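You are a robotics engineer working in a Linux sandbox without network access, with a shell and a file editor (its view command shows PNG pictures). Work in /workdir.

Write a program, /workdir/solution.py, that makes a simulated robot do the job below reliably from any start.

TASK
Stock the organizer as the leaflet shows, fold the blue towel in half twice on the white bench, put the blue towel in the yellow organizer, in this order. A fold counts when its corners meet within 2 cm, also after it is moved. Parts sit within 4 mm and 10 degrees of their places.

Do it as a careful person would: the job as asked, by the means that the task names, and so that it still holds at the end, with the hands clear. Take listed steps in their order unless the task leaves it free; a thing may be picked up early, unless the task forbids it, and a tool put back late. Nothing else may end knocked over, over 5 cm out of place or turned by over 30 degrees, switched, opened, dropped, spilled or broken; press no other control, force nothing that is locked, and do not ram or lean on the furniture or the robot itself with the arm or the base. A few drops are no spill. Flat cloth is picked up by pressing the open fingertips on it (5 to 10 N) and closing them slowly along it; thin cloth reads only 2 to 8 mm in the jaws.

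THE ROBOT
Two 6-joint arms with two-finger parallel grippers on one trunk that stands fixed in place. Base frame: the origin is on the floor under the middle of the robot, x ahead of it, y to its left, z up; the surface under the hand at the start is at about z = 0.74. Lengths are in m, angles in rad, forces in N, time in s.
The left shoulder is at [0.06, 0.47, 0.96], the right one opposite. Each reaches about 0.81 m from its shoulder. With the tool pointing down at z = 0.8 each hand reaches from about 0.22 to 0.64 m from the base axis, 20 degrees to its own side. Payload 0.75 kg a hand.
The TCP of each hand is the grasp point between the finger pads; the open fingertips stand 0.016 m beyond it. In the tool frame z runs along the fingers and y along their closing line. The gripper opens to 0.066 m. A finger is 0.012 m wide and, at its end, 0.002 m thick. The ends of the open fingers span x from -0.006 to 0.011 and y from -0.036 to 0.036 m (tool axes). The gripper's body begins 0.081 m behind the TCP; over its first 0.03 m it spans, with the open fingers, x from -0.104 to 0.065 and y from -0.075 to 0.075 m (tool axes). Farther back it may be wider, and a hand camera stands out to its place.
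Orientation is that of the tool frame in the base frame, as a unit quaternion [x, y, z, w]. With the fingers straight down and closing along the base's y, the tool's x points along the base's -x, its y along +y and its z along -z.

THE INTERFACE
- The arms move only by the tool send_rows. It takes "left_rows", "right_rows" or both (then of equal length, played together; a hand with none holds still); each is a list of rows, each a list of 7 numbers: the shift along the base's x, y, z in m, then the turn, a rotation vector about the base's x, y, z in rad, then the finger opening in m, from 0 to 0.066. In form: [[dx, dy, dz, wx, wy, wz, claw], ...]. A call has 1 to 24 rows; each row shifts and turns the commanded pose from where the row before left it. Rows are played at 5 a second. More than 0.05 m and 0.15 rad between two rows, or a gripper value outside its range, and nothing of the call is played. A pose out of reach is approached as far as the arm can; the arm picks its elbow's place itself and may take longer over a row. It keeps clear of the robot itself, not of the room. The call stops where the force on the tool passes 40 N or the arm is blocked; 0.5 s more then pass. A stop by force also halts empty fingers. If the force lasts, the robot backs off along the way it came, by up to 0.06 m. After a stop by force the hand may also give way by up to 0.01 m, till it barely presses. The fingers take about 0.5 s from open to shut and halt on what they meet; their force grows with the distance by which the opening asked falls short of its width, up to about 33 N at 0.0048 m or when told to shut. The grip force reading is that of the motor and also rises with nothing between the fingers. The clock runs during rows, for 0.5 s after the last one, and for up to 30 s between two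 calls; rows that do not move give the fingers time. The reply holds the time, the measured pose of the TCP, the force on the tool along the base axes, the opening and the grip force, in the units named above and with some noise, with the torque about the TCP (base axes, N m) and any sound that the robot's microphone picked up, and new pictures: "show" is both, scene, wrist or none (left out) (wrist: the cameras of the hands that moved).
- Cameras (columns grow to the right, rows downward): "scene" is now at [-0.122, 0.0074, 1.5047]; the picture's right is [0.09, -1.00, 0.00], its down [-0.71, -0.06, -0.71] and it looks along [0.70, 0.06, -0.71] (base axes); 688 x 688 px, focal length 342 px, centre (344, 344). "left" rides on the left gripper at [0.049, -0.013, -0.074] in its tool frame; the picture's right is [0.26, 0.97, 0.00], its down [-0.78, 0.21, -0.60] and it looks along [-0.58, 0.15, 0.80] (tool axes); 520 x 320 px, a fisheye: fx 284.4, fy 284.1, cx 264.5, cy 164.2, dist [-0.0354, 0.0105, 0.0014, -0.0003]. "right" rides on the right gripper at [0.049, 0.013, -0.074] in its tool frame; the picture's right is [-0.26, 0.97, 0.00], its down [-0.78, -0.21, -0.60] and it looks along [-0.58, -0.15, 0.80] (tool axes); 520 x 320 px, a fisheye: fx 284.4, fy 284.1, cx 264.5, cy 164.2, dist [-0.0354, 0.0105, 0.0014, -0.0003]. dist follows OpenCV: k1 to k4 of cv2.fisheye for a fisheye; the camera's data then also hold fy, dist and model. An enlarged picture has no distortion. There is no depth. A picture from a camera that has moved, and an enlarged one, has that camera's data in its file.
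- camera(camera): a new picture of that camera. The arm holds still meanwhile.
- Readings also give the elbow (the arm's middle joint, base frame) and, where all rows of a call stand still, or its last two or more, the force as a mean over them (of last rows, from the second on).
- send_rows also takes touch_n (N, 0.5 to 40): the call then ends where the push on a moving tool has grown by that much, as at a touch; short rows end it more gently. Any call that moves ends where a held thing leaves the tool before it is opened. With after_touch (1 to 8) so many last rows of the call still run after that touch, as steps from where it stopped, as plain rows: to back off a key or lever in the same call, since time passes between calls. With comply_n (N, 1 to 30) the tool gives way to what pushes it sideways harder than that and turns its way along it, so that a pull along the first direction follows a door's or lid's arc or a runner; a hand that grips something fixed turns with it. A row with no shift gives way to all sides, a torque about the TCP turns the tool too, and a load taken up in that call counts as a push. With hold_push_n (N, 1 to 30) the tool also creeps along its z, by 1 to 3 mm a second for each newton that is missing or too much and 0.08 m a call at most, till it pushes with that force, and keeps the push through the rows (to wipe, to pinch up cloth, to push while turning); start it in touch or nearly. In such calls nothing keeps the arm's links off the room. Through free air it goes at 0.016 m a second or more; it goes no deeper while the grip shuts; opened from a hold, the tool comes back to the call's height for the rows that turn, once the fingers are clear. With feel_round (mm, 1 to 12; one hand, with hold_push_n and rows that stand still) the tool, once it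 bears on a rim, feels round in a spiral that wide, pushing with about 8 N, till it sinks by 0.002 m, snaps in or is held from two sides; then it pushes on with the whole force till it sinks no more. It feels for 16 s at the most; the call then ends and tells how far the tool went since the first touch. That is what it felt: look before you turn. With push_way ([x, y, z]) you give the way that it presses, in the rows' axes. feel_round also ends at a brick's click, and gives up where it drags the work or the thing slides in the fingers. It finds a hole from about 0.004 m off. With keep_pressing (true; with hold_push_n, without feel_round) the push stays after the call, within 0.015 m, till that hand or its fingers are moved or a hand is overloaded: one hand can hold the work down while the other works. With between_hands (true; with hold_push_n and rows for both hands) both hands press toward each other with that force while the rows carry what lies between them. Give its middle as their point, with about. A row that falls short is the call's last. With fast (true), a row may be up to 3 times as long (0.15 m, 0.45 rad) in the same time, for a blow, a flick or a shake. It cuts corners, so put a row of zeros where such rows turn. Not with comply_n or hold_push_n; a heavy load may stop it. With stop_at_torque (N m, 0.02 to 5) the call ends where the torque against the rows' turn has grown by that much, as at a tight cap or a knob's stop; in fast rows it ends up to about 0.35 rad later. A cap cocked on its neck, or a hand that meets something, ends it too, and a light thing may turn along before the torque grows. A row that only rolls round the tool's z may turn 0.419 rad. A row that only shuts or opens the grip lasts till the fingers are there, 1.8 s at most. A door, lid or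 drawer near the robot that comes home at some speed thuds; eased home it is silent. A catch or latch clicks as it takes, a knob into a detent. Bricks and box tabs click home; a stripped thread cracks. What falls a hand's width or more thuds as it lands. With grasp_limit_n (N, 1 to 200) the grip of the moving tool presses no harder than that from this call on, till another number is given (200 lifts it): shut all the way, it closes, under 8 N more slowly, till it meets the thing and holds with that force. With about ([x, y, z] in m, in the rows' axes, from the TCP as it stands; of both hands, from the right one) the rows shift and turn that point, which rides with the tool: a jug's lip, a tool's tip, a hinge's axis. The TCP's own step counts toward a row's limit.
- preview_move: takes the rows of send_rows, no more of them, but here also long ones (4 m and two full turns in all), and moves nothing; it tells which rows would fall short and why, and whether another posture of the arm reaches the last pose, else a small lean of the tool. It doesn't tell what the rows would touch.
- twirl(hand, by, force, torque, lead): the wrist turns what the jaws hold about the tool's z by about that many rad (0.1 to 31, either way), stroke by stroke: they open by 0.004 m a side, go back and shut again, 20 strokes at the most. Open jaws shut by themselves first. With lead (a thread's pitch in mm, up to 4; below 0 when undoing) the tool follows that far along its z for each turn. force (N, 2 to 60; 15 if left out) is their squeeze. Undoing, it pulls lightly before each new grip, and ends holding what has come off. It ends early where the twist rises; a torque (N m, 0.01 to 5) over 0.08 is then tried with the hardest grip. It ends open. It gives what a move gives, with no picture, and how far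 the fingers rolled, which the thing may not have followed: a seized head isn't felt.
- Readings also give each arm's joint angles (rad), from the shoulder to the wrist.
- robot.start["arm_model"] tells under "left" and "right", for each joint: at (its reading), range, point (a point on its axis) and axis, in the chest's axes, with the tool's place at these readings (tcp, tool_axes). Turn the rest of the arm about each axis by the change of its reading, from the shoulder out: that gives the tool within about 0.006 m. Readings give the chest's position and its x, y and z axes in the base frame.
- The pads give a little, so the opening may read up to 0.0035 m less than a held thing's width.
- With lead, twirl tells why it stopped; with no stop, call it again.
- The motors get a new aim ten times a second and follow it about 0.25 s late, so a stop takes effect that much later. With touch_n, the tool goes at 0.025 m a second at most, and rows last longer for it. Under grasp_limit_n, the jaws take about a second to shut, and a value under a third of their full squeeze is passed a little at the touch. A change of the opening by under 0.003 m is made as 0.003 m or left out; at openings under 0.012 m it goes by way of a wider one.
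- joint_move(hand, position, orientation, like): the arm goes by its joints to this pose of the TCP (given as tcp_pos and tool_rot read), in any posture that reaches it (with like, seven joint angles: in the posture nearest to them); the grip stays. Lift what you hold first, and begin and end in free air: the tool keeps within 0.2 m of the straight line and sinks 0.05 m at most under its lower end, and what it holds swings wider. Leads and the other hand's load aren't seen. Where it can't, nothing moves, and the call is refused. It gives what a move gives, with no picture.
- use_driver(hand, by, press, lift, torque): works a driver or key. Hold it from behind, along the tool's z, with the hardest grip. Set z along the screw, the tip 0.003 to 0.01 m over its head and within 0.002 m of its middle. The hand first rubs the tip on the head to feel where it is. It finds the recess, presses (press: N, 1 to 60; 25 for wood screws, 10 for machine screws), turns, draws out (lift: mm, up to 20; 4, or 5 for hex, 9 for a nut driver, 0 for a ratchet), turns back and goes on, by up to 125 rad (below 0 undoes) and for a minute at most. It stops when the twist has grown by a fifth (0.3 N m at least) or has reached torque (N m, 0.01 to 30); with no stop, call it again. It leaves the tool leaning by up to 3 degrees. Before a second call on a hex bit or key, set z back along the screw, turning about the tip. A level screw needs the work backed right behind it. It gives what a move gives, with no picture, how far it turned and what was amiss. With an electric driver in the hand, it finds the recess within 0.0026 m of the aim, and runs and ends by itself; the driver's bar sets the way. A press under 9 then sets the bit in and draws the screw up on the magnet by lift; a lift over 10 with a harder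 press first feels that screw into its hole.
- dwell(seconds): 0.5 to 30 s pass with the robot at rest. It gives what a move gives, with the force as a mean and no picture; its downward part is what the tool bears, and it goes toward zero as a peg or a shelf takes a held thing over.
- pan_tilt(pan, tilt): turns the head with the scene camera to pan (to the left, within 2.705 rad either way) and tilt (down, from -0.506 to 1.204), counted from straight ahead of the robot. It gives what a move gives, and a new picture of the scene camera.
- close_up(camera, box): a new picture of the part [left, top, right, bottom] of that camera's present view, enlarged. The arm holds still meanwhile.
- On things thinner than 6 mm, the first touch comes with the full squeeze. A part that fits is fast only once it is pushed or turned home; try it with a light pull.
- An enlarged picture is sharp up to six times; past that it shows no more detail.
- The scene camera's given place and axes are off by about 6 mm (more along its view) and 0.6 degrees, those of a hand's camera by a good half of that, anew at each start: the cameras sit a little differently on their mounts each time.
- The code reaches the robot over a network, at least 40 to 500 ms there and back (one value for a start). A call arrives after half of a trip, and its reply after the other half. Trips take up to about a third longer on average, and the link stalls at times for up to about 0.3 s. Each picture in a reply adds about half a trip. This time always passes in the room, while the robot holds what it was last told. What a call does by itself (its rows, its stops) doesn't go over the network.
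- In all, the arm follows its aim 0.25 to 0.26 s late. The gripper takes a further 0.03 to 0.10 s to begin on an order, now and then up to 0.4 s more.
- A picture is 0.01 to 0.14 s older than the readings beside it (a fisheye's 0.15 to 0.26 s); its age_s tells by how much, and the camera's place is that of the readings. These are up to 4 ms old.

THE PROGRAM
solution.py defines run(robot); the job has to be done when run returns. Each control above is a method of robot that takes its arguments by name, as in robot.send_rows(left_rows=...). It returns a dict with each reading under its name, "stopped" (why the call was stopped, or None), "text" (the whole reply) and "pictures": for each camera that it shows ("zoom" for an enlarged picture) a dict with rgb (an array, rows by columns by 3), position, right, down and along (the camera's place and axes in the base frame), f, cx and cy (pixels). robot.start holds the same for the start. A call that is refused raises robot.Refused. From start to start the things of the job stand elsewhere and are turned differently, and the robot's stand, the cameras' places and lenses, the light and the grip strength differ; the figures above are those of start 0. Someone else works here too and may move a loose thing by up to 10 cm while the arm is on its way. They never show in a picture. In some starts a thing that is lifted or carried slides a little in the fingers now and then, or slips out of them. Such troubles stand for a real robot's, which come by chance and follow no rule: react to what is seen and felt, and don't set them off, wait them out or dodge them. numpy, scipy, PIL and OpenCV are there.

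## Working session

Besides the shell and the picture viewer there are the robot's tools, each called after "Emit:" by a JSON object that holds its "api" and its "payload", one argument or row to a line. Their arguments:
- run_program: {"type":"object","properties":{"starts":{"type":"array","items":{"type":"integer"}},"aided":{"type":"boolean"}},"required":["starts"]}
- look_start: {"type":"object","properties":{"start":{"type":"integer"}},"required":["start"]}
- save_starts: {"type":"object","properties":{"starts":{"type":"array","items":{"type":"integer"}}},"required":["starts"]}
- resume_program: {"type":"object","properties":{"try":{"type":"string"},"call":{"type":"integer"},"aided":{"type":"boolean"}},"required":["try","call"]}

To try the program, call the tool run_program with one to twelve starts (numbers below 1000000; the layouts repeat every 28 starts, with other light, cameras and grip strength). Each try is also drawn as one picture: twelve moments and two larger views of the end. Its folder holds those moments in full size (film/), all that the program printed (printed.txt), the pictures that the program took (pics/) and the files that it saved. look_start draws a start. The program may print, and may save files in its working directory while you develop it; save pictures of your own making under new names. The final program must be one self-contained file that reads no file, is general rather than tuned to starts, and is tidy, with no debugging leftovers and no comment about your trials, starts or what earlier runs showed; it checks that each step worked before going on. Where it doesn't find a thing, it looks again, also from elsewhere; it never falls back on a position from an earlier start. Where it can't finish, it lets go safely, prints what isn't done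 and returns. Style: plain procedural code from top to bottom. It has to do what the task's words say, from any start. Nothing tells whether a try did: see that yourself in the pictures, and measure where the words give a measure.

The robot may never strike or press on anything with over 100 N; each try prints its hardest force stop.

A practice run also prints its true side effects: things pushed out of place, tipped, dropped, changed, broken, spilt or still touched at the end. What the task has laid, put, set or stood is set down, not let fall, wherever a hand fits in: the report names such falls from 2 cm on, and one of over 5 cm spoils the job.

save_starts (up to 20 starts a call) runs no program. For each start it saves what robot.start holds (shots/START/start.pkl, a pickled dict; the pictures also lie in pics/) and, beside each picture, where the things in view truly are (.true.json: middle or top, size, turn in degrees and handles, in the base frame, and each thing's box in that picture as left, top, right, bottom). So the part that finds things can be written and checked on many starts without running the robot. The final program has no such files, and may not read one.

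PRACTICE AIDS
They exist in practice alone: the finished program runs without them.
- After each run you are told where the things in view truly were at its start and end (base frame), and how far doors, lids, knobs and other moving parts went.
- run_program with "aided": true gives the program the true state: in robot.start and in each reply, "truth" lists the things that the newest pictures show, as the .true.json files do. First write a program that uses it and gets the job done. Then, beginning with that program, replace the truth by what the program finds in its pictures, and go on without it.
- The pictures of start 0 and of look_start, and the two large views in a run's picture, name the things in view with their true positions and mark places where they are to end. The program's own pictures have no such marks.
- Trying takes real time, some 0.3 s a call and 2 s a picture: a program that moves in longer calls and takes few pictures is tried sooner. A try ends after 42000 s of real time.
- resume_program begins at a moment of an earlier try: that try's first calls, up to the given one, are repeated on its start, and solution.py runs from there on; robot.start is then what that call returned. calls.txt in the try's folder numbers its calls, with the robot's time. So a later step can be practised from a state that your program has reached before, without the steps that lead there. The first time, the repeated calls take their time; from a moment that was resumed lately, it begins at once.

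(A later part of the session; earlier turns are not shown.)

View /workdir/view/a.png

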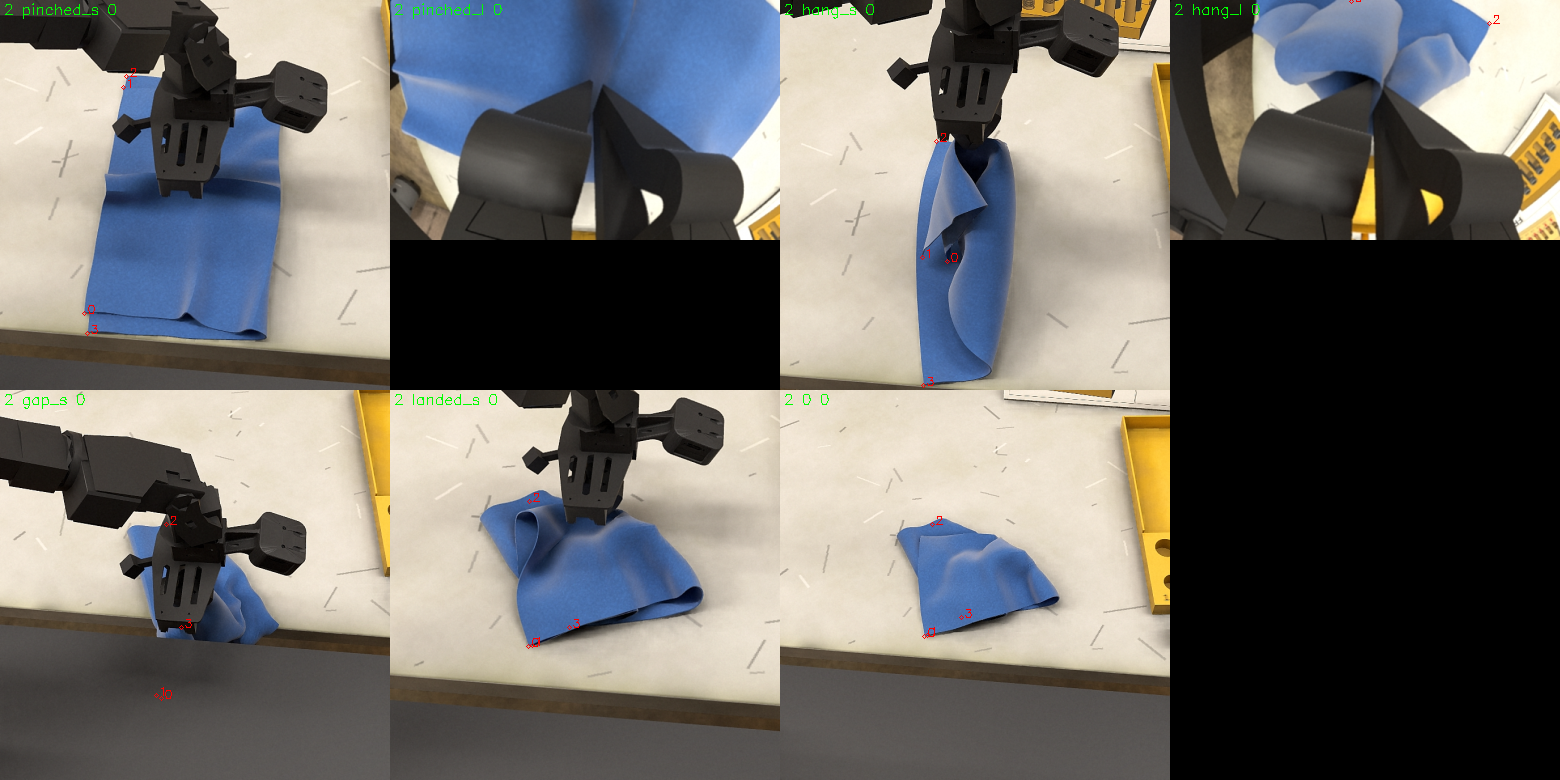

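```bash
cd /workdir; ls dev | tr '\n' ' '; wc -l dev/p[0-9]_*.py
```

```text
an1.py an2.py an3.py an4.py an5.py an6.py an7.py an8.py b.sh base.py c1.py c2.py c3.py c4.py c5.py cal0.py cal1.py chain.py chain2.py chain3.py cloth.py copt.py crop.py cz.py e1.py e10.py e11.py e12.py e13.py e14.py e15.py e16.py e17.py e18.py e19.py e2.py e20.py e21.py e22.py e23.py e24.py e25.py e27.py e28.py e29.py e3.py e30.py e31.py e32.py e33.py e34.py e35.py e36.py e37.py e38.py e39.py e4.py e40.py e41.py e42.py e43.py e44.py e5.py e6.py e7.py e8.py e9.py f1v.py fac.py g2.py gr.py jit.py js.py js2.py kin0.py kv.py lib.py mm.py mock.py mont.py motion.py mv.py old old_p5_026.py old_p5_054.py old_p5_073.py old_p5_080.py old_p5_081.py old_p5_082.py old_p5_085.py old_p6_045.py old_p6_048.py old_p6_052.py old_p6_053.py old_p6_054.py old_p6_073.py old_p6_080.py old_p6_081.py old_p6_082.py old_p6_085.py p1_core.py p2_see.py p3_stock.py p4_slide.py p5_towel.py p6_fold.py pm.py queue.json r1.py r2.py s1.py sc.py seq.py sheet0.py show.py sp.py t1.py t12.py t14.py t18.py t22.py t24.py t25.py t26.py t27.py t_push.py tl.py tops.py tv.py two.sh tx1.py tx2.py tx3.py v1.py v10.py v11.py v2.py v3.py v30.py v4.py v5.py v6.py v7.py v8.py v9.py wv.py x_dev.py x_gath.py x_par.py x_resume.py x_towel.py y_grips.py y_hem.py y_nip2.py y_scoop.py    484 dev/p1_core.py
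   372 dev/p2_see.py
   497 dev/p3_stock.py
   133 dev/p4_slide.py
   720 dev/p5_towel.py
   295 dev/p6_fold.py
  2501 total
```

```bash
cd /workdir; cat dev/p6_fold.py
```

```text
# ---------------------------------------------------------------- folding the towel

def near_pair(corners):
    """The near corners of four."""
    edge = bearing(corners[3] - corners[0])
    return {hand: {'point': corners[k], 'inward': heading(edge - np.pi / 2 - SIDE[hand] * np.pi / 4)} for hand, k in (('left', 3), ('right', 0))}


def lies_as(outline, shares, leeway=1):
    """The corners of the towel and its sides' full lengths, if it lies flat with these shares of them ahead and across. Else None."""
    corners, missing, crooked = fit_sides(outline)
    log('   fit', shares, corners is not None and (mm(side_lengths(corners)), mm(missing), mm(crooked), mm(corners[0])))
    if crooked < 0.008 * leeway and missing.max() < 0.016 * leeway:
        for sides in (SIDES[::-1], SIDES):
            if np.abs(side_lengths(corners) - np.tile((sides * shares)[::-1], 2) - 0.002).max() < 0.013 * leeway:
                return corners, sides
    return None


def side_grip(hand, point, along, opening, lean=0):
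    """A hand's pinch on this point near the towel's side. Or None."""
    for yaw in bearing(-SIDE[hand] * along) + SIDE[hand] * np.array([0, 0.15, 0.3]):
        pose = level_tips(hand, at(point, CLOTH + 0.001), yaw, lean, 0.95)
        if pose is not None:
            return {'pose': pose, 'yaw': yaw, 'lean': np.arcsin(pose[1][:2, 2] @ heading(yaw)), 'opening': opening, 'drift': (0, 0)}
    return None


def flat_half(outline):
    """If the towel is spread and its near or far half lies flat: the middles of its sides, its length and its breadth. Else None."""
    corners = sorted(outline_corners(outline), key=lambda corner: corner['point'][0])
    for pair in ({'right': right, 'left': left} for right in corners for left in corners if left is not right):
        length, breadth = SIDES[::-1] if edge_length(pair) < 0.309 else SIDES
        inward = frame_of(pair)[1] * np.sign(frame_of(pair)[1] @ (centre_of(outline) - pair['right']['point']))
        within = length / 2 + 0.02 - (outline - pair['right']['point']) @ inward
        if (abs(turn_for(pair)) > 0.5 or abs(edge_length(pair) - breadth + 0.002) > 0.012 or within.min() > 0.065 - length / 2
                or area_of(outline) < (0.87 if inward[0] > 0 else 0.96) * SIDES.prod()):
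            continue
        half = outline[within > 0]
        found, missing, crooked = fit_sides(np.vstack([half, half + 2 * within[within > 0, None] * inward]))
        ends = [0, 3] if inward[0] > 0 else [1, 2]
        log('   half', ends, mm(edge_length(pair)), crooked < 1 and (mm(missing[ends]), mm(crooked)), mm(np.ptp(within)))
        if crooked < 0.0075 and missing[ends].max() < 0.02:
            for hand, point in zip(('right', 'left'), found[ends]):
                side = outline[np.argmin(norm(outline - point - length / 2 * inward))]
                pair[hand] = {'point': point + (length / 2 + 0.002) * unit(side - point)}
            return pair, length, breadth
    return None


def middle_grips(pair, layers):
    """Both hands' pinches on the line between two points of the towel's sides. Or None."""
    along = frame_of(pair)[0]
    for leans in ([(0, 0)], [(0.15, 0.72), (0.25, 0.72), (0.35, 0.72), (0.5, 0.72), (0.65, 0.72)])[layers - 1]:
        grips = {hand: side_grip(hand, pair[hand]['point'] - SIDE[hand] * inset(hand, layers) * along, along, PAR['open%d' % layers], lean)
                 for hand, lean in zip(('left', 'right'), leans)}
        if all(grips.values()) and hands_gap(grips['left']['pose'], grips['right']['pose']) > 0.02:
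            return grips
    return None


def inset(hand, layers):
    """How far from its side the towel is pinched."""
    return 0.022 if (hand, layers) == ('left', 2) else 0.016


def gather(robot, grips, layers):
    """Pinches up a ridge with both hands. The left one, at the open side, rubs again till it has all layers. Tells whether they hold them."""
    press_down(robot, grips)
    rub(robot, {hand: (0, (0, 0)) for hand in ARM}, PAR['push%d' % layers])
    for push in (24, 28) * (layers - 1):
        if ARM['left']['width'] < 0.0042:
            peek(robot, 'thin', ['left']); log('    thin', ARM['left']['width'])
            rub(robot, {'left': (grips['left']['opening'] + 0.004, (0, 0))}, 14)
            rub(robot, {'left': (0, (0, 0))}, push)
    raise_tips(robot, ARM, 0.014)
    log('    closed', *[(hand, ARM[hand]['width'], nearest_true(tips(hand))) for hand in ARM])
    return all(map(holds_cloth, ARM))


def fold_across(robot, pair, length, layers):
    """Lifts the towel by the line between the middles of its sides and lays both halves down with their ends toward the robot.
    Tells whether it did."""
    along = frame_of(pair)[0]
    for hand, camera in hover(robot, middle_grips(pair, layers)).items():
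        beyond = edge_in(camera, pair[hand]['point'], bearing(SIDE[hand] * along), BENCH + 0.002 * layers)
        pair[hand]['point'] += (beyond or 0) * SIDE[hand] * along
        dump(camera, 'side_' + hand[0]); log('   side edge', hand, beyond and mm(beyond), mm(pair[hand]['point']))
    grips = middle_grips(pair, layers)
    if not grips:
        return False
    if not gather(robot, grips, layers):
        let_go(robot, list(ARM), 0.05)
        return False
    width, hang = edge_length(pair) - sum(inset(hand, layers) for hand in ARM) + 0.01 / layers, length / 2 - 0.005
    log('   middle', layers, *[mm(tips(hand) - at(pair[hand]['point'], BENCH)) for hand in ARM], [round(float(ARM[hand]['lean']), 2) for hand in ARM], mm(span()), mm(edge_length(pair)))
    peek(robot, 'pinched', list(ARM) if layers > 1 else (), at_=at((pair['left']['point'] + pair['right']['point']) / 2, CLOTH), half=0.2)
    ends = {hand: tips(hand)[:2] + SIDE[hand] * along * (width - span()) / 2 for hand in ARM}
    y = fold_corner()[1] + edge_length(pair) / 2
    end = near_edge(y) + 0.03 + hang
    held = lead_cloth(robot, {hand: [[*ends[hand], BENCH + z, bearing(-SIDE[hand] * along)] for z in (0.04, hang + 0.015)] for hand in ARM}, 0.025)
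    log('    span', mm(span()), mm(width), ARM['left']['width'])
    peek(robot, 'hang', at_=at((ends['left'] + ends['right']) / 2, 0.83), half=0.2)
    if not held or not lay_over_edge(robot, hang, width, y, end):
        drop_out(robot)
        return False
    peek(robot, 'landed', at_=np.array([end - 0.08, y, 0.75]), half=0.2)
    open_along(robot, np.array([1, 0]))
    leave_cloth(robot, list(ARM))
    TOWEL.update(middle=np.array([end - length / 4, y]), loose=np.pi)
    return True


def open_along(robot, way):
    """Opens both hands while they go on a little way, which leaves the cloth lying."""
    send(robot, {hand: [(share * at(0.012 * way, 0.004), DOWN) for share in (0, 0.2, 0.6, 1, 1)] for hand in ARM},
         {hand: [0.012, 0.035, 0.05, 0.06] for hand in ARM})


def curling(hand, point, inward, side, bite, roll, lean=0):
    """The grip on an edge: the finger on one side rests on the towel, the other comes up to it along the bench. Or None."""
    yaw, opening = bearing(inward) - side * np.pi / 2, bite + 0.014
    pose = level_tips(hand, at(point + (bite - opening / 2) * inward, CLOTH + 0.001), yaw, lean, 0.95)
    return pose and {'pose': rolled(pose, yaw, side * roll), 'yaw': yaw, 'lean': lean, 'opening': opening, 'drift': opening / 2 * inward}


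def side_middles(corners):
    return {'right': {'point': corners[:2].mean(0)}, 'left': {'point': corners[2:].mean(0)}}


def fold_again(robot, corners, length, breadth):
    """Turns the folded towel so that its open side faces left, and folds it across. Tells whether it did."""
    axis = bearing(corners[3] + corners[2] - corners[0] - corners[1])
    for _ in range(4):
        if abs(axis) > 0.3 or middle_grips(side_middles(corners), 2) is None:
            if not wheel(robot, corners.mean(0), axis, 0.1, fold_corner() + [length / 2 - 0.03, breadth / 2 - 0.005], -axis - 0.03):
                return False
            TOWEL['loose'] = np.pi / 2
        elif fold_across(robot, side_middles(corners), length, 2):
            return True
        found = lies_as(look_at_towel(robot), [1, 0.5], 1.5)
        snap('turned'); log('  TURNED', true_gaps(), found is not None)
        if found is None:
            break
        corners = found[0]
        axis = bearing(corners[1] + corners[2] - corners[0] - corners[3])
    return False


def open_towel(robot, outline, state):
    """Does one thing toward laying the towel flat: spreads it from two corners, pulls it in, drags it by a corner or shakes it out."""
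    (score, pair), folded = best_pair(outline), TOWEL['loose'] is not None
    enough = 0.28 * 0.7 ** len(state['drags']) * np.interp(area_of(outline) / SIDES.prod(), [0.55, 0.8], [1, 0.3])
    state['tries'] += 1
    if score < 0.28 and np.sum(outline[:, 0] < TOP['edges'][0] + 0.012) > 12 and state['pulls'] < 2:
        snap('pull %.2f' % score)
        state['pulls'] += 1
        if pull_in(robot, outline):
            return
    drag = plan_drag(outline, state['drags']) if score < enough and not folded else None
    if state['tries'] > 7 + 3 * (score > 0.4) or (drag is None and score < 0.06):
        snap('shake %.2f' % score)
        shake_out(robot, outline)
        state.update(drags=[], tries=0, pulls=0)
    elif drag is not None:
        snap('drag %.2f' % score, [(drag['corner']['point'], drag['end'])])
        if not drag_towel(robot, drag):
            return
        state['drags'] = [(rot_z(drag['turn'])[:2, :2] @ way, 0.6 * weight) for way, weight in state['drags'] + [(-unit(drag['body']), 1.6)]]
    else:
        snap('pair %.2f' % score, [(pair['right']['point'], pair['left']['point'])])
        if not spread_towel(robot, pair, take_top_corner if folded else take_corner):
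            return
        state.update(drags=[], pulls=0)
    TOWEL['missed'].clear()


def fold_towel(robot):
    """Opens the heap and folds the towel twice. Tells whether the folds came out right."""
    state, failed = {'drags': [], 'tries': 0, 'pulls': 0}, 0
    for _ in range(60):
        outline = look_at_towel(robot)
        log('LOOK', 'area %.2f' % (area_of(outline) / SIDES.prod()))
        flat = flat_half(outline)
        if flat is None or middle_grips(flat[0], 1) is None or failed > 1:
            failed = 0
            open_towel(robot, outline, state)
            continue
        snap('fold')
        if not fold_across(robot, *flat[:2], 1):
            failed += 1
            continue
        state.update(tries=0)
        half = lies_as(look_at_towel(robot), [0.5, 1], 1.5)
        snap('F1'); log('FOLD1', true_gaps(), half is not None); corner_dumps(robot, 'F1c')
        if half is not None and pair_gap() > 0.028: continue  #dev
        if half is not None and fold_again(robot, half[0], flat[2], flat[1] / 2):
            quarter = lies_as(look_at_towel(robot), [0.5, 0.5], 1.3)
            snap('F2'); log('FOLD2', spread4(), true_gaps(), quarter is not None); corner_dumps(robot, 'F2c')
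            if np.ptp(tc(), axis=0).max() < 0.06: inspect(robot, tc().mean(0)[:2], -np.pi / 4, 'F2', ['left'], True)  #dev
            if quarter is not None:
                return True
    return False


# ---------------------------------------------------------------- putting the towel away

TRAY, HALF_TRAY = np.array([0.055, 0]), np.array([0.106, 0.123])


def tray_entry():
    """The heading over the tray's nearest free wall, and how far that wall is from the tray's middle."""
    walls = ((-np.pi / 2, HALF_TRAY[1]), (np.pi, HALF_TRAY[0]), (np.pi / 2, HALF_TRAY[1]))
    return min(((wrap(ORGANIZER['pose'][2] + way), half) for way, half in walls), key=lambda wall: abs(wall[0] + np.pi / 2))


def turn_to(robot, outline, front, goal, place):
    """Shoves the folded towel to a place, with the side that faces the heading front toward the heading goal.
    Returns its outline and that side's heading."""
    for _ in range(3):
        middle, _, _, angle = box_of(outline)
        front += wrap(4 * (angle - front)) / 4
        turn = wrap(goal - front)
        if abs(turn) < 0.22 and norm(place - middle) < 0.035:
            break
        if not any(shove(robot, middle, middle + share * (place - middle), turn) for share in (1, 0.7, 0.4, 0)):
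            shove(robot, middle, place, 0)
            turn = 0
        outline, front = look_at_towel(robot), front + turn
        log('  TURNED', true_gaps(), box_of(outline))
    return outline, front + wrap(4 * (box_of(outline)[3] - front)) / 4


def crease_grip(point, front, bite=0.02):
    return curling('right', point, -heading(front), 1, bite, 0.2)


def take_crease(robot, outline, front):
    """Takes the folded towel by the very edge of the crease that faces this heading. Tells whether it holds it."""
    middle, way = box_of(outline)[0], heading(front)
    point = middle + ((outline - middle) @ way)[np.abs(cross(way, outline - middle)) < 0.01].max() * way
    for bite in (0.02, 0.027):
        grip = crease_grip(point, front, bite)
        beyond = grip and edge_in(hover(robot, {'right': grip})['right'], point, front, CLOTH + 0.005)
        log('   crease', beyond)
        point = point + (beyond or 0) * way
        grip = crease_grip(point, front, bite)
        if beyond is not None and grip and close_on_cloth(robot, {'right': grip}, 8, 0.006):
            return True
    return False


def draw_into_tray(robot, depth):
    """Draws the held towel, which is so deep, over the wall into the tray and lets go."""
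    (entry, half), tray = tray_entry(), on_organizer(TRAY + [0.012, 0], 0)[:2]
    peek(robot, 'T1', ['right'])
    end = min(depth / 2 - 0.01, half - 0.045)
    stations = ((-half - 0.027, 0.8), (-0.05, 0.8), (end, 0.78), (end, FLOOR + 0.014))
    lead_cloth(robot, {'right': [[*tips('right')[:2], 0.785, ARM['right']['yaw']]]
                       + [[*(tray + along * heading(entry)), z, entry + np.pi / 2] for along, z in stations]}, 0.02)
    peek(robot, 'T3', ['right'])
    let_go(robot, ['right'], 0.036)
    TOWEL.update(middle=tray, loose=entry + 3 * np.pi / 4)


def beyond_tray(outline):
    """How far the outline reaches over the tray's walls."""
    return (np.abs(in_organizer(outline) - TRAY) - HALF_TRAY).max()


def put_towel_in(robot):
    """Puts the folded towel, whose last crease faces ahead, in the tray. Tells whether it lies within the walls."""
    front, outline = 0, look_at_towel(robot)
    for _ in range(6):
        (entry, half), tray, middle = tray_entry(), on_organizer(TRAY, 0)[:2], box_of(outline)[0]
        if beyond_tray(outline) < 0.006:
            return True
        if beyond_tray(middle[None]) < -0.03:
            shove(robot, middle, tray, 0, FLOOR + 0.002)
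        else:
            if organizer_gap(outline).min() > -0.02:
                place = tray - (half + 0.125) * heading(entry)
                while crease_grip(place + 0.11 * heading(entry) + [0.02, 0.02], entry) is None and place[0] > 0.4:
                    place = place - [0.01, 0]
                outline, front = turn_to(robot, outline, front, entry, place)
                snap('staged')
                TOWEL['loose'] = front + 3 * np.pi / 4
            front += wrap(4 * (box_of(outline)[3] - front)) / 4
            if take_crease(robot, outline, front):
                draw_into_tray(robot, np.ptp(outline @ heading(front)))
        outline = look_at_towel(robot)
        snap('T', mid=(0.52, -0.15)); log('PUT', true_gaps(), box_of(outline), mm(beyond_tray(outline)))
    return beyond_tray(outline) < 0.006
```

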